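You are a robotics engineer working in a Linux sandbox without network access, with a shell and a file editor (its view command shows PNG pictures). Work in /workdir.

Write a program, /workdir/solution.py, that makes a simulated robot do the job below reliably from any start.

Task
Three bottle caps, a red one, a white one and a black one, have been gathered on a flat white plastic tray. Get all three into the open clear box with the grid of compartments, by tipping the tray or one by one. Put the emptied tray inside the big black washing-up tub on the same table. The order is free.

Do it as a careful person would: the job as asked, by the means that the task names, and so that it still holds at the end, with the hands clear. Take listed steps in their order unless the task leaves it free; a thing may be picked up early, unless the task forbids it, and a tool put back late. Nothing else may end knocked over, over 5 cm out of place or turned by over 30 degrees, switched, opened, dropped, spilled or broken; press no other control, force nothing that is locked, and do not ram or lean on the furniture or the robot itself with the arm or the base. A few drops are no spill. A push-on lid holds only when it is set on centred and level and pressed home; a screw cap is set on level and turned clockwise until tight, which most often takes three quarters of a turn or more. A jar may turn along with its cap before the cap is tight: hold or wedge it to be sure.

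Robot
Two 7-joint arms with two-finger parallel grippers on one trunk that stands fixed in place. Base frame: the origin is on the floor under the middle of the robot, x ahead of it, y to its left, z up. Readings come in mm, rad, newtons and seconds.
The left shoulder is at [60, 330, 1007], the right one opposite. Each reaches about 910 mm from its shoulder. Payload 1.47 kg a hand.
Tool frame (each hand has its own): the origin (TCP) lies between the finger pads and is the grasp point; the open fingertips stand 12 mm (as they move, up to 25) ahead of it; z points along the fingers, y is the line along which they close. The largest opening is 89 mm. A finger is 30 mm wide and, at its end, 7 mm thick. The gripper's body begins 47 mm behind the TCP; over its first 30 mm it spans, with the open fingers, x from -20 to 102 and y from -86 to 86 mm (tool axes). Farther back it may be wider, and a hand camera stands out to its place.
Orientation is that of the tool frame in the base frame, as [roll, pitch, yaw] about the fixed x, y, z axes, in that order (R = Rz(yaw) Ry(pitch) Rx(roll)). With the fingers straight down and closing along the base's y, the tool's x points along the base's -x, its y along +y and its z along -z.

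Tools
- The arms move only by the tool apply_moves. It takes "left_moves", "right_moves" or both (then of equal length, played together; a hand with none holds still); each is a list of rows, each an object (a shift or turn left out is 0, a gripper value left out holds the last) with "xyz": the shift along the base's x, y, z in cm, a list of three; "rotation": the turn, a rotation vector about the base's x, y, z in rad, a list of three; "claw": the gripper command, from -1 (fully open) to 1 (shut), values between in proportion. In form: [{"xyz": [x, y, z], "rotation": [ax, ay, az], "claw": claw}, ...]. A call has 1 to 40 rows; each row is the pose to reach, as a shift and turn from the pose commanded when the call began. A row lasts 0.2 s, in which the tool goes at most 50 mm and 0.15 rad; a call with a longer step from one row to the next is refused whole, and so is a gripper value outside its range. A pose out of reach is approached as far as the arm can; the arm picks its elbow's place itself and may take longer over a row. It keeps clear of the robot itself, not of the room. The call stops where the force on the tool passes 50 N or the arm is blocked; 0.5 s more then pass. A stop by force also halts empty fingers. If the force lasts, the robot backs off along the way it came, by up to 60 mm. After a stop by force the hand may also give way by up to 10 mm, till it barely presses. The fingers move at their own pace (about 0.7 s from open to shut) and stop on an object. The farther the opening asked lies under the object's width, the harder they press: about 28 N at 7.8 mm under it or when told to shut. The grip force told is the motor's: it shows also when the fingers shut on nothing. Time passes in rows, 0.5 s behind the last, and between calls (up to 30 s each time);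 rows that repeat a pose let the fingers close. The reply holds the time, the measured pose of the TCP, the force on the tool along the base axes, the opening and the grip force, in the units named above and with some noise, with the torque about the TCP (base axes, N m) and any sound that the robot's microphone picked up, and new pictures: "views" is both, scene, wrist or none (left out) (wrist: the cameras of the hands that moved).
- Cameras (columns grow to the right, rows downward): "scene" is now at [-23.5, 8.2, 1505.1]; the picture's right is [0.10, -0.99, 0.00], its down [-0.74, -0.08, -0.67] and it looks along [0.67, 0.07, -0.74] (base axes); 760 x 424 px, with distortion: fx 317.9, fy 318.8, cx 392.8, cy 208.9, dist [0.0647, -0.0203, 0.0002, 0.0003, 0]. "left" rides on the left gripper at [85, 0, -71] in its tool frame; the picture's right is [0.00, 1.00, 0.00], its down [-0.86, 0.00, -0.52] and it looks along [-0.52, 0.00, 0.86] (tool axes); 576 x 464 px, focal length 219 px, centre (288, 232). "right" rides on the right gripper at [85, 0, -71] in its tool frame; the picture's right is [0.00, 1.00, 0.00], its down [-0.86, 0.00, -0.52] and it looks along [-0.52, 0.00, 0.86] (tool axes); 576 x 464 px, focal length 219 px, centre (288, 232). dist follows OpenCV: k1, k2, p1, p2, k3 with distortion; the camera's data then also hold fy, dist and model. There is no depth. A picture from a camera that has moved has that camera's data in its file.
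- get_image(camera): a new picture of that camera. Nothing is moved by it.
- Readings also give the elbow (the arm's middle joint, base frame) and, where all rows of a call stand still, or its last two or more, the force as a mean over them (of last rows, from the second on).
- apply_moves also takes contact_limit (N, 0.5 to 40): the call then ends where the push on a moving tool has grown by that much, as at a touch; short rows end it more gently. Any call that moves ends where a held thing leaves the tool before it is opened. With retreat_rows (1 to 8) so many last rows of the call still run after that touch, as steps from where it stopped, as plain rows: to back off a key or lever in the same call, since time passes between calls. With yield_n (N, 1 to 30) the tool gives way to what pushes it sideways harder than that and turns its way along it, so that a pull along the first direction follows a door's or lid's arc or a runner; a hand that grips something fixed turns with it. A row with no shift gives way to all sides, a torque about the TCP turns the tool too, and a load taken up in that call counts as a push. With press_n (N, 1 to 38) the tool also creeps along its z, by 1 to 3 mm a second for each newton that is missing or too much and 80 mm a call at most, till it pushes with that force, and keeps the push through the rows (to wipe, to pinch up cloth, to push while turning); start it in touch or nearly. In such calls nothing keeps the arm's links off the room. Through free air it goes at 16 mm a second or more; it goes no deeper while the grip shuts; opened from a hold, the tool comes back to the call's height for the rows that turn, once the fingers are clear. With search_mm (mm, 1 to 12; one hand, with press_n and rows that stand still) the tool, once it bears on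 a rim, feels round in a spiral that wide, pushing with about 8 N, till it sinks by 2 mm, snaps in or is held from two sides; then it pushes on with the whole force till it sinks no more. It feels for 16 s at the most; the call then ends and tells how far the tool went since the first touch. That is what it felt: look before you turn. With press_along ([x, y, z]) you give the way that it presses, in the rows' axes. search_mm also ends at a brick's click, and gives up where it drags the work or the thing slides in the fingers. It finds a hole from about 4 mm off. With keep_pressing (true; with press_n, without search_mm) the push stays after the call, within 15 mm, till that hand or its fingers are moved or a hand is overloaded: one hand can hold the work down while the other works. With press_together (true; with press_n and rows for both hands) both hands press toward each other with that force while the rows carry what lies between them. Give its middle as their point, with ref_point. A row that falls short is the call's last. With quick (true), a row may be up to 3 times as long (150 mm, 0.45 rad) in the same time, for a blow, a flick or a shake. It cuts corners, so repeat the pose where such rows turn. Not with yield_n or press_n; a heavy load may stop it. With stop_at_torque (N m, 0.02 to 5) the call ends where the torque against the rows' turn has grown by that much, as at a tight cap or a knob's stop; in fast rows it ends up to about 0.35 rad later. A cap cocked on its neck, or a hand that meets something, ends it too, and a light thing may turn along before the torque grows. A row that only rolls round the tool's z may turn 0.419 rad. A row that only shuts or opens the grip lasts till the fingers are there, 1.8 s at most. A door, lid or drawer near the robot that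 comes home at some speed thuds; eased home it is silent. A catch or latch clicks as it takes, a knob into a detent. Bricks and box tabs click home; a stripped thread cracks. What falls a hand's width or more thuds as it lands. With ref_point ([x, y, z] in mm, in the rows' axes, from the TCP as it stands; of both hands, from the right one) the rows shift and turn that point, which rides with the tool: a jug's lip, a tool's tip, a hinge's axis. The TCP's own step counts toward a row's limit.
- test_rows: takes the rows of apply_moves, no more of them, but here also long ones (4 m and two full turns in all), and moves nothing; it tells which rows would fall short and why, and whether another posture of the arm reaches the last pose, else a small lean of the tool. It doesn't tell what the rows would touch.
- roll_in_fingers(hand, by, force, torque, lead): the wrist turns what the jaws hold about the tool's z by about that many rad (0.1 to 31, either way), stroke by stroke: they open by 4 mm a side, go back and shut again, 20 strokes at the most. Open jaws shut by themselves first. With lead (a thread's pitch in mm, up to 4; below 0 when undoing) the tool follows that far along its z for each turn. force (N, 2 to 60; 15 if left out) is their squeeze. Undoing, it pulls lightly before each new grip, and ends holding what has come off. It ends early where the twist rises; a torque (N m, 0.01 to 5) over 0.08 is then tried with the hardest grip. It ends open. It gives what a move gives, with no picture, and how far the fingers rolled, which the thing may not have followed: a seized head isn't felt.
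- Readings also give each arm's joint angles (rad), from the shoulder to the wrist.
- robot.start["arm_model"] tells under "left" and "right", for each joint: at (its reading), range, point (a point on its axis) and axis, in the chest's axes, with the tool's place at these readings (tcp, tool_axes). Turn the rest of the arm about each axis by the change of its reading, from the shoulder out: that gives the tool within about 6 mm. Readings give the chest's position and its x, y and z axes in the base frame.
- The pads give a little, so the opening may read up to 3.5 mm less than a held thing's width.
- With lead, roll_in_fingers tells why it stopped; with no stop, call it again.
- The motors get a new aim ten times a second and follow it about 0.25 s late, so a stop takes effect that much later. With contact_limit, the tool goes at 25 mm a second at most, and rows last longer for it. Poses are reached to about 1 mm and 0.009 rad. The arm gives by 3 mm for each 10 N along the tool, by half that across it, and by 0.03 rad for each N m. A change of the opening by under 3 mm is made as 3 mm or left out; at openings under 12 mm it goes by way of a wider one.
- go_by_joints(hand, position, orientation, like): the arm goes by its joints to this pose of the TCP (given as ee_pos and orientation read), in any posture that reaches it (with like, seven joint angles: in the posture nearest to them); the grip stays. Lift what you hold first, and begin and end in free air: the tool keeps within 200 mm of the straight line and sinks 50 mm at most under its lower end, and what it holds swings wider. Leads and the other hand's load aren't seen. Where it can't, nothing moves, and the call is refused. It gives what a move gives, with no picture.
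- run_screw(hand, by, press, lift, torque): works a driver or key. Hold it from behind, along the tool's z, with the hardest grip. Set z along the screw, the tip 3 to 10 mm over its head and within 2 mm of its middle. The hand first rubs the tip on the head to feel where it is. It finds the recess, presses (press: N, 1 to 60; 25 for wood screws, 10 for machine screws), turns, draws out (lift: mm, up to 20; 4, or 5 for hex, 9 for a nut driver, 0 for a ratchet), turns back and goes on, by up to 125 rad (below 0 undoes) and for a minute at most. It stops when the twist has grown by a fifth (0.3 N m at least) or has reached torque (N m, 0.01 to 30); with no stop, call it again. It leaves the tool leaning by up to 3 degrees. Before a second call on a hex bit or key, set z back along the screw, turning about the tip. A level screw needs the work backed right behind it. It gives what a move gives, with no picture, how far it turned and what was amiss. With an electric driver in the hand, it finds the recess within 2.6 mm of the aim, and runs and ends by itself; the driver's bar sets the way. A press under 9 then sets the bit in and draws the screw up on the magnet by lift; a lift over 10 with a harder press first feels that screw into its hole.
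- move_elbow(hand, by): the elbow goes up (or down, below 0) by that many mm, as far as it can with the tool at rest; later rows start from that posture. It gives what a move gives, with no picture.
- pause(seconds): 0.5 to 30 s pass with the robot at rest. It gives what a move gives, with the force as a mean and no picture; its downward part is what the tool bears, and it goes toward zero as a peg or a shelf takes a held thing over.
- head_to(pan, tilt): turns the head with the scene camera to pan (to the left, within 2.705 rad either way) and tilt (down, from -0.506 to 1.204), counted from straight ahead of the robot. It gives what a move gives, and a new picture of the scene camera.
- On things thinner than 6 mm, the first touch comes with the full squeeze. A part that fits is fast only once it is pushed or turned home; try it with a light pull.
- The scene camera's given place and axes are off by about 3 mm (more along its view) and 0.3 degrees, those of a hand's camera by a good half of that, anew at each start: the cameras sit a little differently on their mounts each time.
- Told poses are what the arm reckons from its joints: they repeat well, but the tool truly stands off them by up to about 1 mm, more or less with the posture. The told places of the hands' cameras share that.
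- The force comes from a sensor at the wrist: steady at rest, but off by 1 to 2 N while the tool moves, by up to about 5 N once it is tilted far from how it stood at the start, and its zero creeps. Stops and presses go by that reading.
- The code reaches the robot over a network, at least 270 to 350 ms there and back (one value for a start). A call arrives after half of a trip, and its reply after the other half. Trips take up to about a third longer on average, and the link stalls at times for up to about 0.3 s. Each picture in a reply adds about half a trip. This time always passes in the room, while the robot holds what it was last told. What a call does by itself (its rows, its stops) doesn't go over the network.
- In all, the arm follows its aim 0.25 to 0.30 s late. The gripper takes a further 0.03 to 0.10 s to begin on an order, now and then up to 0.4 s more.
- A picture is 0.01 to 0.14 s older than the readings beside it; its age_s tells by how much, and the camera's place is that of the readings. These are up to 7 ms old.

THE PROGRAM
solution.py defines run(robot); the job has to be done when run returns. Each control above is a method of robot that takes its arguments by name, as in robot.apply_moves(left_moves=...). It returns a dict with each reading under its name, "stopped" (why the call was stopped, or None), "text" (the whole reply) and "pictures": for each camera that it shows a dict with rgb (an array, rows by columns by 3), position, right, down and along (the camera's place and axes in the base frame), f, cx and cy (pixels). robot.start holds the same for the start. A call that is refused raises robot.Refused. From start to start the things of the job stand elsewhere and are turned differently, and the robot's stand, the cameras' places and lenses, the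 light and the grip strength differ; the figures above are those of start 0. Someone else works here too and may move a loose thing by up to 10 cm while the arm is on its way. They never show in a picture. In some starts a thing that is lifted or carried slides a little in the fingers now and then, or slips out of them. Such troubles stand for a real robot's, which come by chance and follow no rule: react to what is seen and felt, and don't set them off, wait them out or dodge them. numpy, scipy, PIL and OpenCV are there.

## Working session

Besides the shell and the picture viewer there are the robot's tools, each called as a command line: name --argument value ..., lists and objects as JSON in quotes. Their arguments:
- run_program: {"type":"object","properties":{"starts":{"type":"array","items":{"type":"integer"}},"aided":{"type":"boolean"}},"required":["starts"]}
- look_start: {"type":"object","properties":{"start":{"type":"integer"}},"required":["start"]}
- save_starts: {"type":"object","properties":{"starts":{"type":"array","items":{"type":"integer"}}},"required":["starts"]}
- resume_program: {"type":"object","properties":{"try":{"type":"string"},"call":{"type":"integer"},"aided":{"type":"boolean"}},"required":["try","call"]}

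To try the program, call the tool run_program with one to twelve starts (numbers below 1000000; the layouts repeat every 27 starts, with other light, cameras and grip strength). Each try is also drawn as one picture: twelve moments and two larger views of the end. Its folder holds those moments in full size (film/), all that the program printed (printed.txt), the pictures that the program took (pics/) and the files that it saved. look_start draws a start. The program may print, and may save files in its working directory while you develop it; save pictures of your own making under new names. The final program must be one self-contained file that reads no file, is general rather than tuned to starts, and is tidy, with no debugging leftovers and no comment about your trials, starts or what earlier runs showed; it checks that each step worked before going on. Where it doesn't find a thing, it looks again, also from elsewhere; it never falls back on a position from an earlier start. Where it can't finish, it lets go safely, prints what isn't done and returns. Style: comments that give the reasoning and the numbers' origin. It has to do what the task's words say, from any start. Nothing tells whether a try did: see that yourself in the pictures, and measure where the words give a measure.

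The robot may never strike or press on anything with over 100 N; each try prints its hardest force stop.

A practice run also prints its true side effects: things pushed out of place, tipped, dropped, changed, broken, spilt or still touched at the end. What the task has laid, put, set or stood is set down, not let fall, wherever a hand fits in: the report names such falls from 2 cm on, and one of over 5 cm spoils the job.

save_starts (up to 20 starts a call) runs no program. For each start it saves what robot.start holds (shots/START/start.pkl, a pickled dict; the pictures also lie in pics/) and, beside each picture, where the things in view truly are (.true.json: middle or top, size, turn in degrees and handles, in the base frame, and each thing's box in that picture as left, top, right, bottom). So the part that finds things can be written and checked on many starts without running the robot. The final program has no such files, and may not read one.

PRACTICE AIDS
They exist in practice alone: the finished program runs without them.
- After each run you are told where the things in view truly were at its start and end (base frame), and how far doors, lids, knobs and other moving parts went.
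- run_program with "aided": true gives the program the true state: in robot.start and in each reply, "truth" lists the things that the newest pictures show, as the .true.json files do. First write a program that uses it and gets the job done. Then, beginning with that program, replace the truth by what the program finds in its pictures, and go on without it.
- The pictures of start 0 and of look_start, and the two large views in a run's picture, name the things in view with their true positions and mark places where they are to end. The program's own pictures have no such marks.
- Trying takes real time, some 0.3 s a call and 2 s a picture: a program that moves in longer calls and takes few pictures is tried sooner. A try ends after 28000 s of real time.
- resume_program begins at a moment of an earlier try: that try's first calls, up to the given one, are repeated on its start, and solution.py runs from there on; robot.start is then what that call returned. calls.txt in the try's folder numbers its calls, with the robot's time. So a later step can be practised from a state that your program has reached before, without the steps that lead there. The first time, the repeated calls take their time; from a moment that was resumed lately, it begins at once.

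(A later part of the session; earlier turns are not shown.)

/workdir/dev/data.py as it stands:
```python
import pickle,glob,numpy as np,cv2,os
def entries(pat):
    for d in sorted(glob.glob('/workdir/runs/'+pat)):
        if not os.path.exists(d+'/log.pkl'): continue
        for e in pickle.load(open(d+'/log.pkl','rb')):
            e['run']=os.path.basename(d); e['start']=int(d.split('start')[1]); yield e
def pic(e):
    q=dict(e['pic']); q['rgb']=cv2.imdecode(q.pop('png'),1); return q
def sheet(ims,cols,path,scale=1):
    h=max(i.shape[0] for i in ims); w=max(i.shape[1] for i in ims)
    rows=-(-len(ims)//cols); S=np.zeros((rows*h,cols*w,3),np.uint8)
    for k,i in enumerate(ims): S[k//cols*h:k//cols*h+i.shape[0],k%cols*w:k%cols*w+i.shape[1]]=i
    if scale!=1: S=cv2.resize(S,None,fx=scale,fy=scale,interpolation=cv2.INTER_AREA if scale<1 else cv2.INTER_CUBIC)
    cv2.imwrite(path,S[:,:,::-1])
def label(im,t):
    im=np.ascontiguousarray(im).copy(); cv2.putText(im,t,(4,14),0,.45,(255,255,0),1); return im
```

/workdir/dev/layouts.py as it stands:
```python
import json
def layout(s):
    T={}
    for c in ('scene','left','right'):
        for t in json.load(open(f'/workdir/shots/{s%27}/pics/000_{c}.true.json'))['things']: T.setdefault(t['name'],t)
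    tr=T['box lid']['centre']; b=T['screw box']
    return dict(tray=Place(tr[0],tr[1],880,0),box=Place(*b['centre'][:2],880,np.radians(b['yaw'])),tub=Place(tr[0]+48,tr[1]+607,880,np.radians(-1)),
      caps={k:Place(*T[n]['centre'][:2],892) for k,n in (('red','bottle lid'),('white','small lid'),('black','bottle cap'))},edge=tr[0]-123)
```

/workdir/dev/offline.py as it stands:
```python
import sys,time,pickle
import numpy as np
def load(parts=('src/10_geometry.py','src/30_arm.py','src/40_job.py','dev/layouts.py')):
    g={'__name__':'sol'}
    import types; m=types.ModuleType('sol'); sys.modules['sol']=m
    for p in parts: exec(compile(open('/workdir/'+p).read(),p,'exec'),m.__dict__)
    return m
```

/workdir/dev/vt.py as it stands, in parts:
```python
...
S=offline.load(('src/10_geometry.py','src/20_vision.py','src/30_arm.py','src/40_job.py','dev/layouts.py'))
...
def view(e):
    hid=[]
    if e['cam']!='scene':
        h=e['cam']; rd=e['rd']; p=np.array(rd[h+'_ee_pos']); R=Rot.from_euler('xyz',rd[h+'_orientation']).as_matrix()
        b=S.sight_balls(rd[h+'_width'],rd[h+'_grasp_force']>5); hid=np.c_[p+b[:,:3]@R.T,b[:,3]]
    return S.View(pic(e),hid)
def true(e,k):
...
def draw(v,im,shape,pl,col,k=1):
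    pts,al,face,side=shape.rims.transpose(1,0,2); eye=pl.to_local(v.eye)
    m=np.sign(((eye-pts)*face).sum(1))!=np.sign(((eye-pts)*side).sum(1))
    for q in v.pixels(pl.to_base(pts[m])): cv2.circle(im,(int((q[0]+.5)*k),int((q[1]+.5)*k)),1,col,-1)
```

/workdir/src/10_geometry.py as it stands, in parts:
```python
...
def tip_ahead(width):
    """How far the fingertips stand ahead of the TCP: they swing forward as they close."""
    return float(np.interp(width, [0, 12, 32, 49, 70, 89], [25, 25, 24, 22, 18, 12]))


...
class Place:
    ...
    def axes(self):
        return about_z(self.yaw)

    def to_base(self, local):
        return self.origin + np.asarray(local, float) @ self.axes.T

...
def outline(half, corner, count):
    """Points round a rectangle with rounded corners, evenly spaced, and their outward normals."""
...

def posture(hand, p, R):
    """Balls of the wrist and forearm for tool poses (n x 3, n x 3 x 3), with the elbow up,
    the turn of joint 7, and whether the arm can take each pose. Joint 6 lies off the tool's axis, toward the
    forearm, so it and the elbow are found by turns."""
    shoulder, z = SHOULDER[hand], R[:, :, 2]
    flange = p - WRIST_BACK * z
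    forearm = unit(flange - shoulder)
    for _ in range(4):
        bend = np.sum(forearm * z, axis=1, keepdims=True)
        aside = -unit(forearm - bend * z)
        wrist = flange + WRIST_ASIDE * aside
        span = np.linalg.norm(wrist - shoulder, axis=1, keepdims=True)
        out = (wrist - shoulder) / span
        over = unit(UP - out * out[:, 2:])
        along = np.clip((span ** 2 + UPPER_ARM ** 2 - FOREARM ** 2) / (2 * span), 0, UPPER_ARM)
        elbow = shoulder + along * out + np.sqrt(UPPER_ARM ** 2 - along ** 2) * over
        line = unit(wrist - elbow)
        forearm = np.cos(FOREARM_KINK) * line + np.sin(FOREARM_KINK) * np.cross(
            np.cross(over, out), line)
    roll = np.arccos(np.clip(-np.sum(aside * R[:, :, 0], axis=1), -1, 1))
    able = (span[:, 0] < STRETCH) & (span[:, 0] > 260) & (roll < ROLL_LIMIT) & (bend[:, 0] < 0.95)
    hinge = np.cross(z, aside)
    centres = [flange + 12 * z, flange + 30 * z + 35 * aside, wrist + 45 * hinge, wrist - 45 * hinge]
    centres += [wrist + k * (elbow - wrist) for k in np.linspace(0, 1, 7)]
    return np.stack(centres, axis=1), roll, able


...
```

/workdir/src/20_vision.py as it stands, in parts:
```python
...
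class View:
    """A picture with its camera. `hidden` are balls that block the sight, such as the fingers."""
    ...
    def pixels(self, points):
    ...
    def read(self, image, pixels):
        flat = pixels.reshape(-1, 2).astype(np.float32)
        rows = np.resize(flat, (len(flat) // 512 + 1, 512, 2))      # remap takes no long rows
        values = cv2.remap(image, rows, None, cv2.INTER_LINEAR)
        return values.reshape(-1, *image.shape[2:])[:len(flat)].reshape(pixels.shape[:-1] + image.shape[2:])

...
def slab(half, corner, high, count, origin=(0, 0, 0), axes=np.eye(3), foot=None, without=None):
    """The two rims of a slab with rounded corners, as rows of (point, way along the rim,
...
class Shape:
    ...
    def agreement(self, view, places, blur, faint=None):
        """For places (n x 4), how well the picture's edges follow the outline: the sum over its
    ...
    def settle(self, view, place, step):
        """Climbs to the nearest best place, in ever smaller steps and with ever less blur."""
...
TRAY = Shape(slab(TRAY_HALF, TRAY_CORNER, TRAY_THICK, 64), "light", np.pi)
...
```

View /workdir/pics/scene_fit.png

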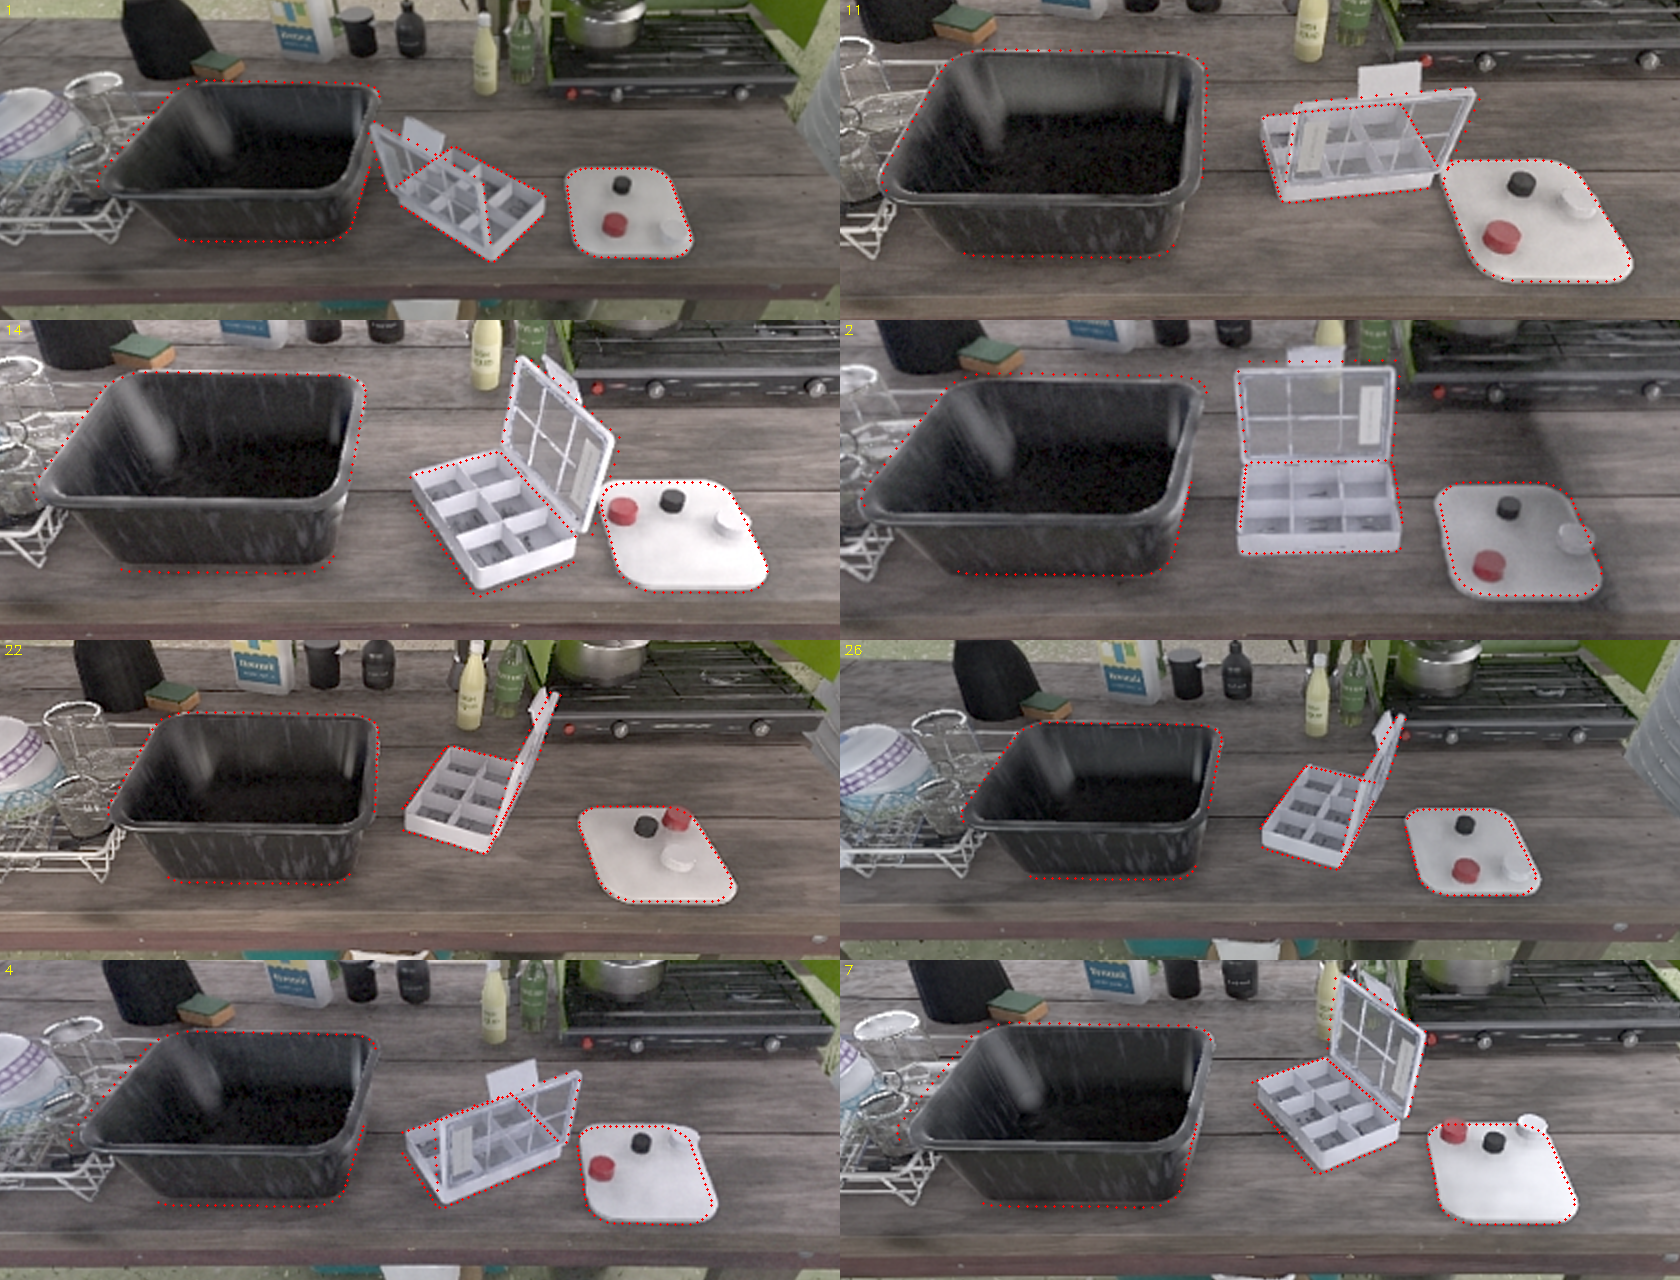

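```bash
cd /workdir && cat > /tmp/t4.py <<'EOF'
import sys; sys.path.insert(0,'/workdir/dev')
from vt import *
def rect(v,pl,z,hx,hy,k,grid=10,gam=.55,axes=None,origin=None):
    a=np.arange(hx,-hx,-1/k);b=np.arange(hy,-hy,-1/k);A,B=np.meshgrid(a,b,indexing='ij')
    L=np.stack([A,B,0*A+z],-1)
    if axes is not None: L=origin+L@axes.T
    m=v.pixels(pl.to_base(L)).astype(np.float32)
    im=cv2.remap(v.picture['rgb'],m,None,cv2.INTER_CUBIC); im=(255*(im/255.)**gam).astype(np.uint8)
    return im
def box(im,hx,hy,k,half,corner,col):
    p,_=S.outline(np.array(half,float),corner,120)
    for x,y,_ in p: cv2.circle(im,(int((hy-y)*k),int((hx-x)*k)),1,col,-1)
if __name__=='__main__':
  ims=[]
  for e in entries('011_*'):
    if e['cam']=='left' and e['why'][0]=='look_down_at' and len(ims)<4:
        v=S.View(pic(e)); im=rect(v,true(e,'tub'),135,175,205,2); box(im,175,205,2,S.TUB_HALF,50,(255,0,0)); box(im,175,205,2,S.TUB_HALF-12,40,(0,255,0)); ims.append(label(im,str(e['start'])))
  sheet(ims,2,'/workdir/pics/tubrect.png')
  ims=[]
  for e in entries('011_*'):
    if e['why'][0]=='put_cap' and e['rd']['right_grasp_force']<5 and e['start'] in(1,2,14) and len(ims)<6:
        v=S.View(pic(e)); im=rect(v,true(e,'box'),38,125,95,3,gam=.8); box(im,125,95,3,S.BOX_HALF,8,(255,0,0)); ims.append(label(im,str(e['start'])))
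  sheet(ims,3,'/workdir/pics/boxrect.png')
EOF
python3 /tmp/t4.py
```

```text
(no output)
```

View /workdir/pics/tubrect.png

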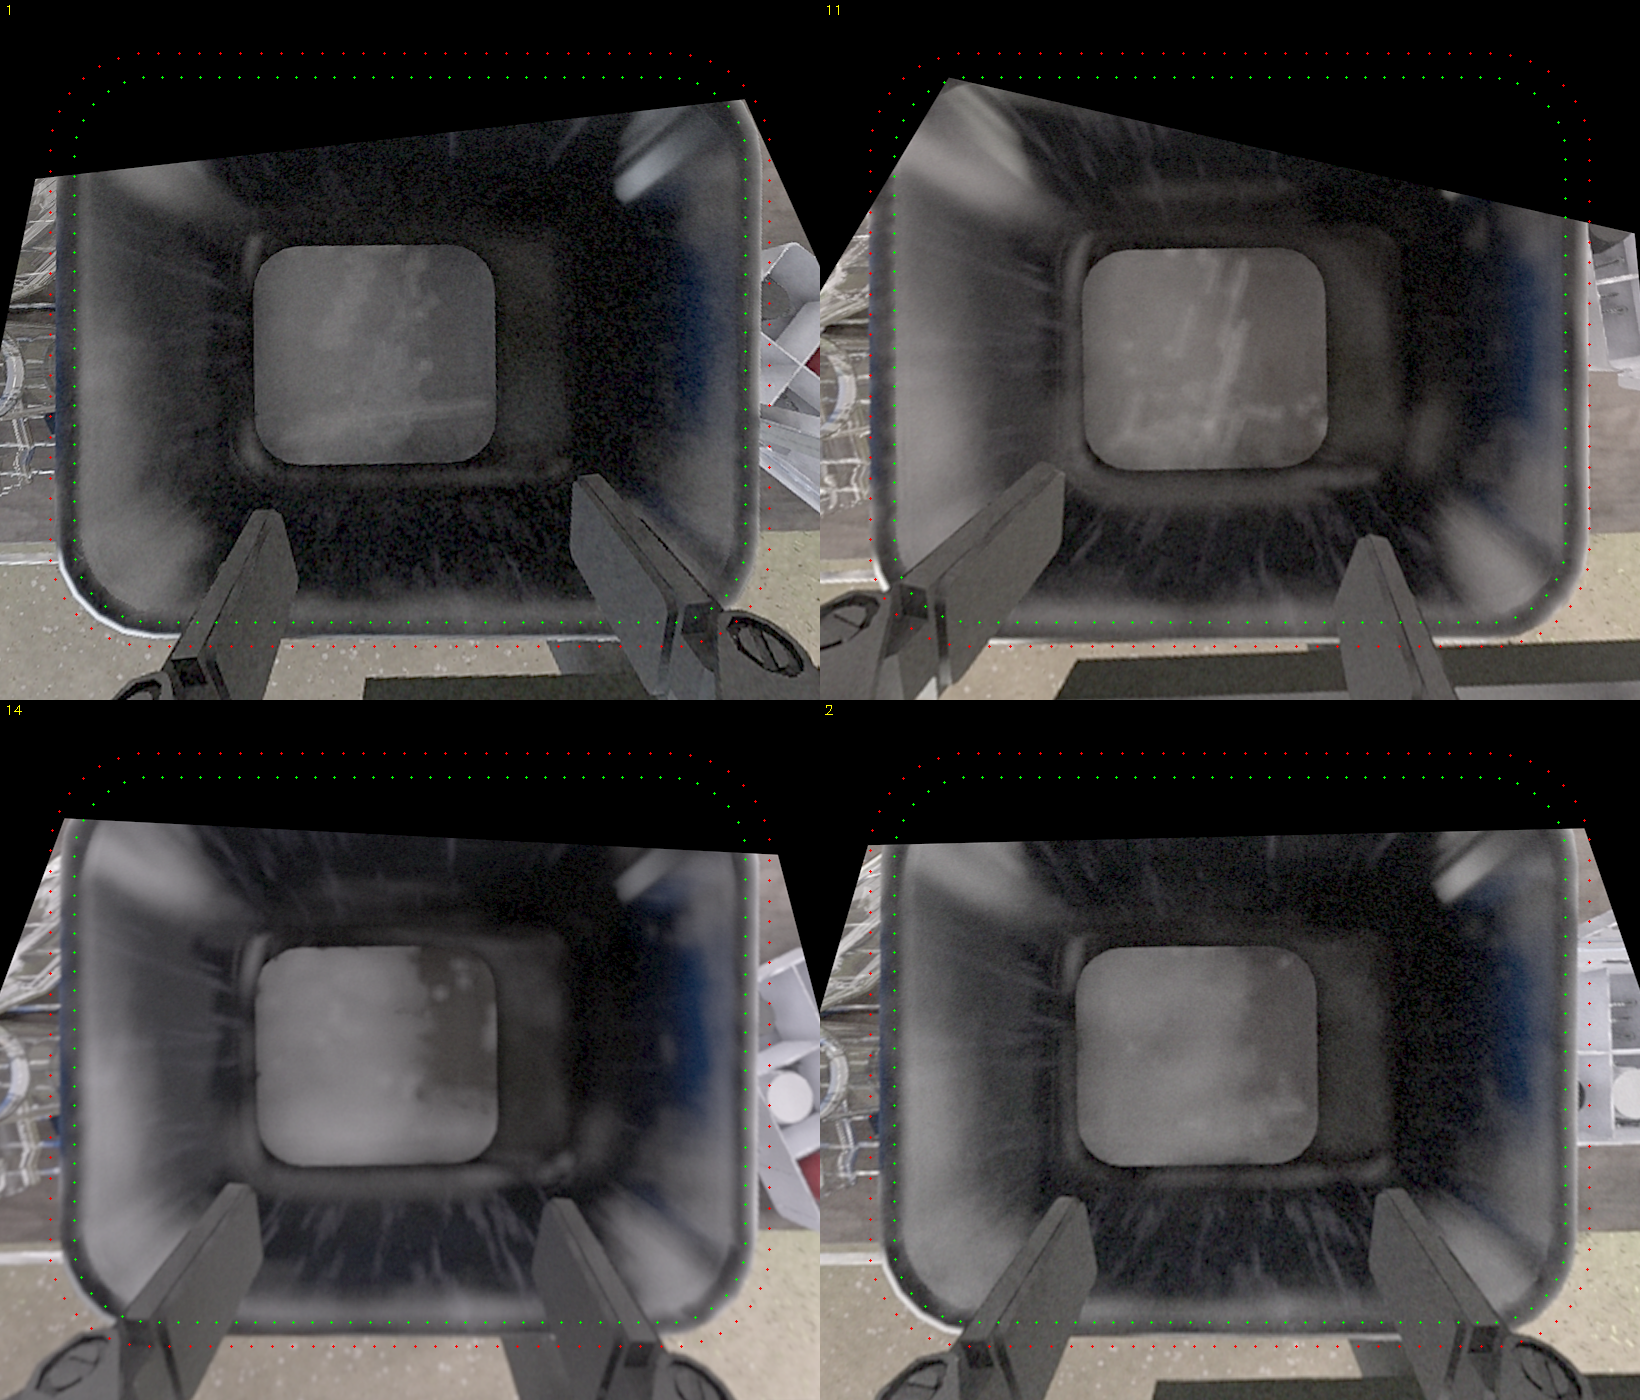

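View /workdir/pics/boxrect.png

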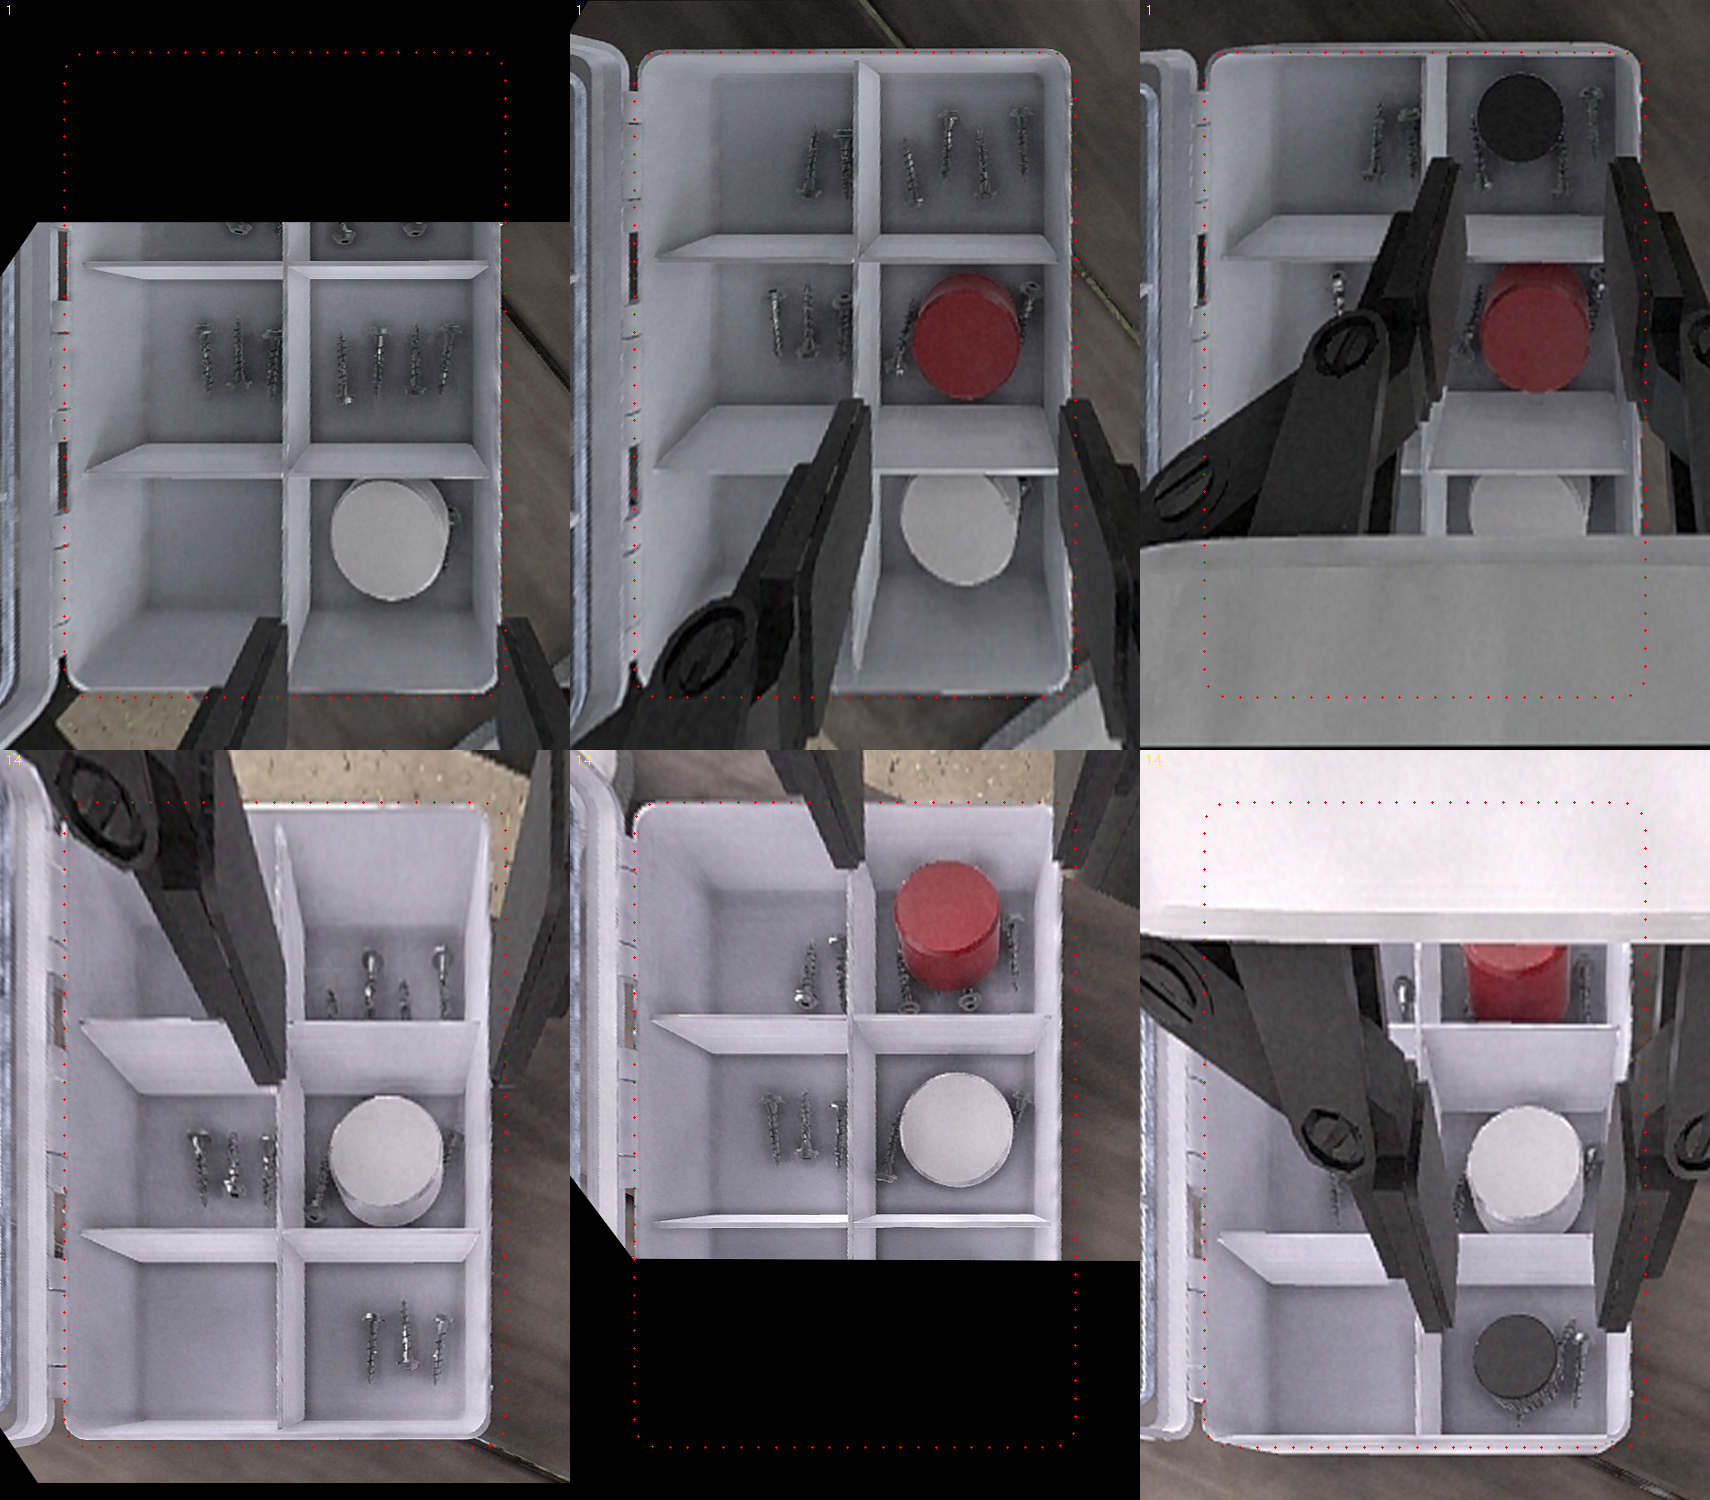

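```bash
cd /workdir && cat >> src/20_vision.py <<'EOF'
EOF
python3 - <<'EOF'
s=open('/workdir/src/10_geometry.py').read()
if 'def sight_balls' not in s:
    s=s.replace('''def posture(''','''def sight_balls(width, holding):
    """What hides things from the hand's own camera: fingers, linkage, the body's front,
    and a held cap."""
    tip = tip_ahead(width)
    balls = [(x, side * (width / 2 + 4 + 0.08 * back), tip - back, 5 + 0.08 * back)
             for side in (-1, 1) for x in (-11, -4, 4, 11) for back in np.arange(3, 50, 6)]
    for side in (-1, 1):
        root = np.array([0, side * (width / 2 + 8), tip - 45])
        knee = np.array([0, side * (44 + 0.375 * width), -37 - 0.32 * width])
        balls += [(*(root + k * (knee - root) + [x, 0, 0]), 12) for k in np.linspace(0, 1, 8) for x in (-8, 8)]
    balls += [(20, y, -64, 17) for y in range(-60, 61, 10)]
    return np.array(balls + [(0, 0, tip - 6, 0.6 * width)] * holding)


def posture(''',1)
    open('/workdir/src/10_geometry.py','w').write(s)
EOF
cat > /tmp/t5.py <<'EOF'
import sys; sys.path.insert(0,'/workdir/dev')
from vt import *
ims=[]
for e in entries('011_start26'):
    if e['cam']=='right' and e['n'] in (7,22,34,45,69,74):
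        v=view(e); im=(255*(v.picture['rgb']/255.)**.6).astype(np.uint8)
        c,_=cv2.findContours(v.open.astype(np.uint8),cv2.RETR_LIST,cv2.CHAIN_APPROX_NONE); cv2.drawContours(im,c,-1,(0,255,0),1)
        draw(v,im,S.BOX,true(e,'box'),(255,0,0)); ims.append(im)
sheet(ims,3,'/workdir/pics/mask.png')
EOF
python3 /tmp/t5.py
cat > /tmp/t6.py <<'EOF'
import sys; sys.path.insert(0,'/workdir/dev')
from vt import *
what=sys.argv[1]
E=[e for e in entries('01[12]_*') if e['why'][0]=='survey']
V=[view(e) for e in E]
def arr(p): return np.array([p.x,p.y,p.z,p.yaw])
# head camera's offset, from the tray
off=[S.TRAY.settle(v,arr(true(e,'tray')),4)-arr(true(e,'tray')) for e,v in zip(E,V)]
for o in off: o[3]=0
def tub(q):
    return S.Shape(np.concatenate([S.slab(q[0:2],q[2],q[3],80,foot=q[4:6]), S.slab(q[6:8],q[8],0.1,60,origin=(0,0,q[9]))]),'dark',np.pi)
def box(q):
    A=S.LID_AXES; h=np.array([0,q[4],q[5]])
    return S.Shape(np.concatenate([S.slab(q[0:2],8,38,72,foot=q[2:4]),
       S.slab([q[6],q[7]/2],10,q[8],40,axes=A,without=[0,-1,0],origin=h+A@[0,q[7]/2,-q[8]]),
       S.slab([q[9],q[10]/2],2,2,12,axes=A,without=[0,-1,0],origin=h+A@[0,q[7]+q[10]/2,-q[11]])]),'light',2*np.pi)
if what=='tub': mk,q=tub,np.array([146,178,50,130,112,142,135,167,40,135.])
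else:
    mk,q=box,np.array([107,71.5,105,70,76,38,107,147,13,34,36,0.])
    for e in entries('011_*'):
        if e['why'][0] in('put_cap',) or e['why'][:2]==['look_down_at','look_at_tray']: E.append(e);V.append(view(e));off.append(np.zeros(4))
P=[arr(true(e,what))+o for e,o in zip(E,off)]
def tot(q):
    sh=mk(q); return np.mean([(lambda a:a[0][0]/a[2][0])(sh.agreement(v,p[None],1. if e['cam']=='scene' else 2.,0.5))*(3 if e['cam']=='scene' else 1) for e,v,p in zip(E,V,P)])
for rnd in range(4):
    best=tot(q)
    for st in (4,2,1,.5):
        for _ in range(2):
          for i in range(len(q)):
            for d in(-st,st):
                r=q.copy(); r[i]+=d; t=tot(r)
                if t>best: best,q=t,r
    print(rnd,round(best,3),q,flush=True)
    sh=mk(q); P=[sh.settle(v,arr(true(e,what))+o,2) for e,v,o in zip(E,V,off)]
    D=np.array([p-arr(true(e,what))-o for p,e,o in zip(P,E,off)])[:20]; D[:,3]=np.degrees(D[:,3]); print(D.mean(0),D.std(0))
EOF
export OMP_NUM_THREADS=1; python3 /tmp/t6.py tub > /tmp/a.txt & python3 /tmp/t6.py box > /tmp/b.txt; wait; cat /tmp/a.txt /tmp/b.txt
```

```text
0 1.757 [137.5 163.   43.5 137.5 107.5 134.  136.  164.   45.  138. ]
[0.1 0.3 0.  0.4] [3.1 3.  0.  0.7]
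1 1.936 [135.5 164.5  46.  139.  107.5 135.  136.5 165.   49.  138.5]
[-0.3  1.   0.   0.3] [3.  3.5 0.  0.5]
2 1.953 [135.  167.5  49.  139.  107.5 132.  136.5 166.   52.5 138.5]
[-0.3  2.   0.   0.3] [3.1 4.1 0.  0.6]
3 1.975 [135.  167.5  50.  139.  107.5 132.  136.5 166.5  53.  138.5]
[-0.2  2.1  0.   0.3] [3.1 4.2 0.  0.6]
0 0.498 [108.   72.5 104.5  71.5  74.5  39.5 107.5 147.   11.5  37.   38.   -7.5]
[1.6 0.8 0.  0.1] [2.2 2.1 0.  0.4]
1 0.584 [108.   72.5 105.   71.5  74.   39.  107.5 146.5  11.   37.5  38.   -7. ]
[2.  0.8 0.  0.1] [2.2 2.2 0.  0.5]
2 0.585 [108.   72.5 105.   71.5  74.   39.  107.5 146.   10.5  37.5  38.5  -7. ]
[2.  0.8 0.  0.1] [2.1 2.3 0.  0.5]
3 0.585 [108.   72.5 105.5  71.5  74.   39.  107.5 146.   10.5  37.5  38.5  -7. ]
[2.1 0.8 0.  0. ] [2.1 2.3 0.  0.5]
```

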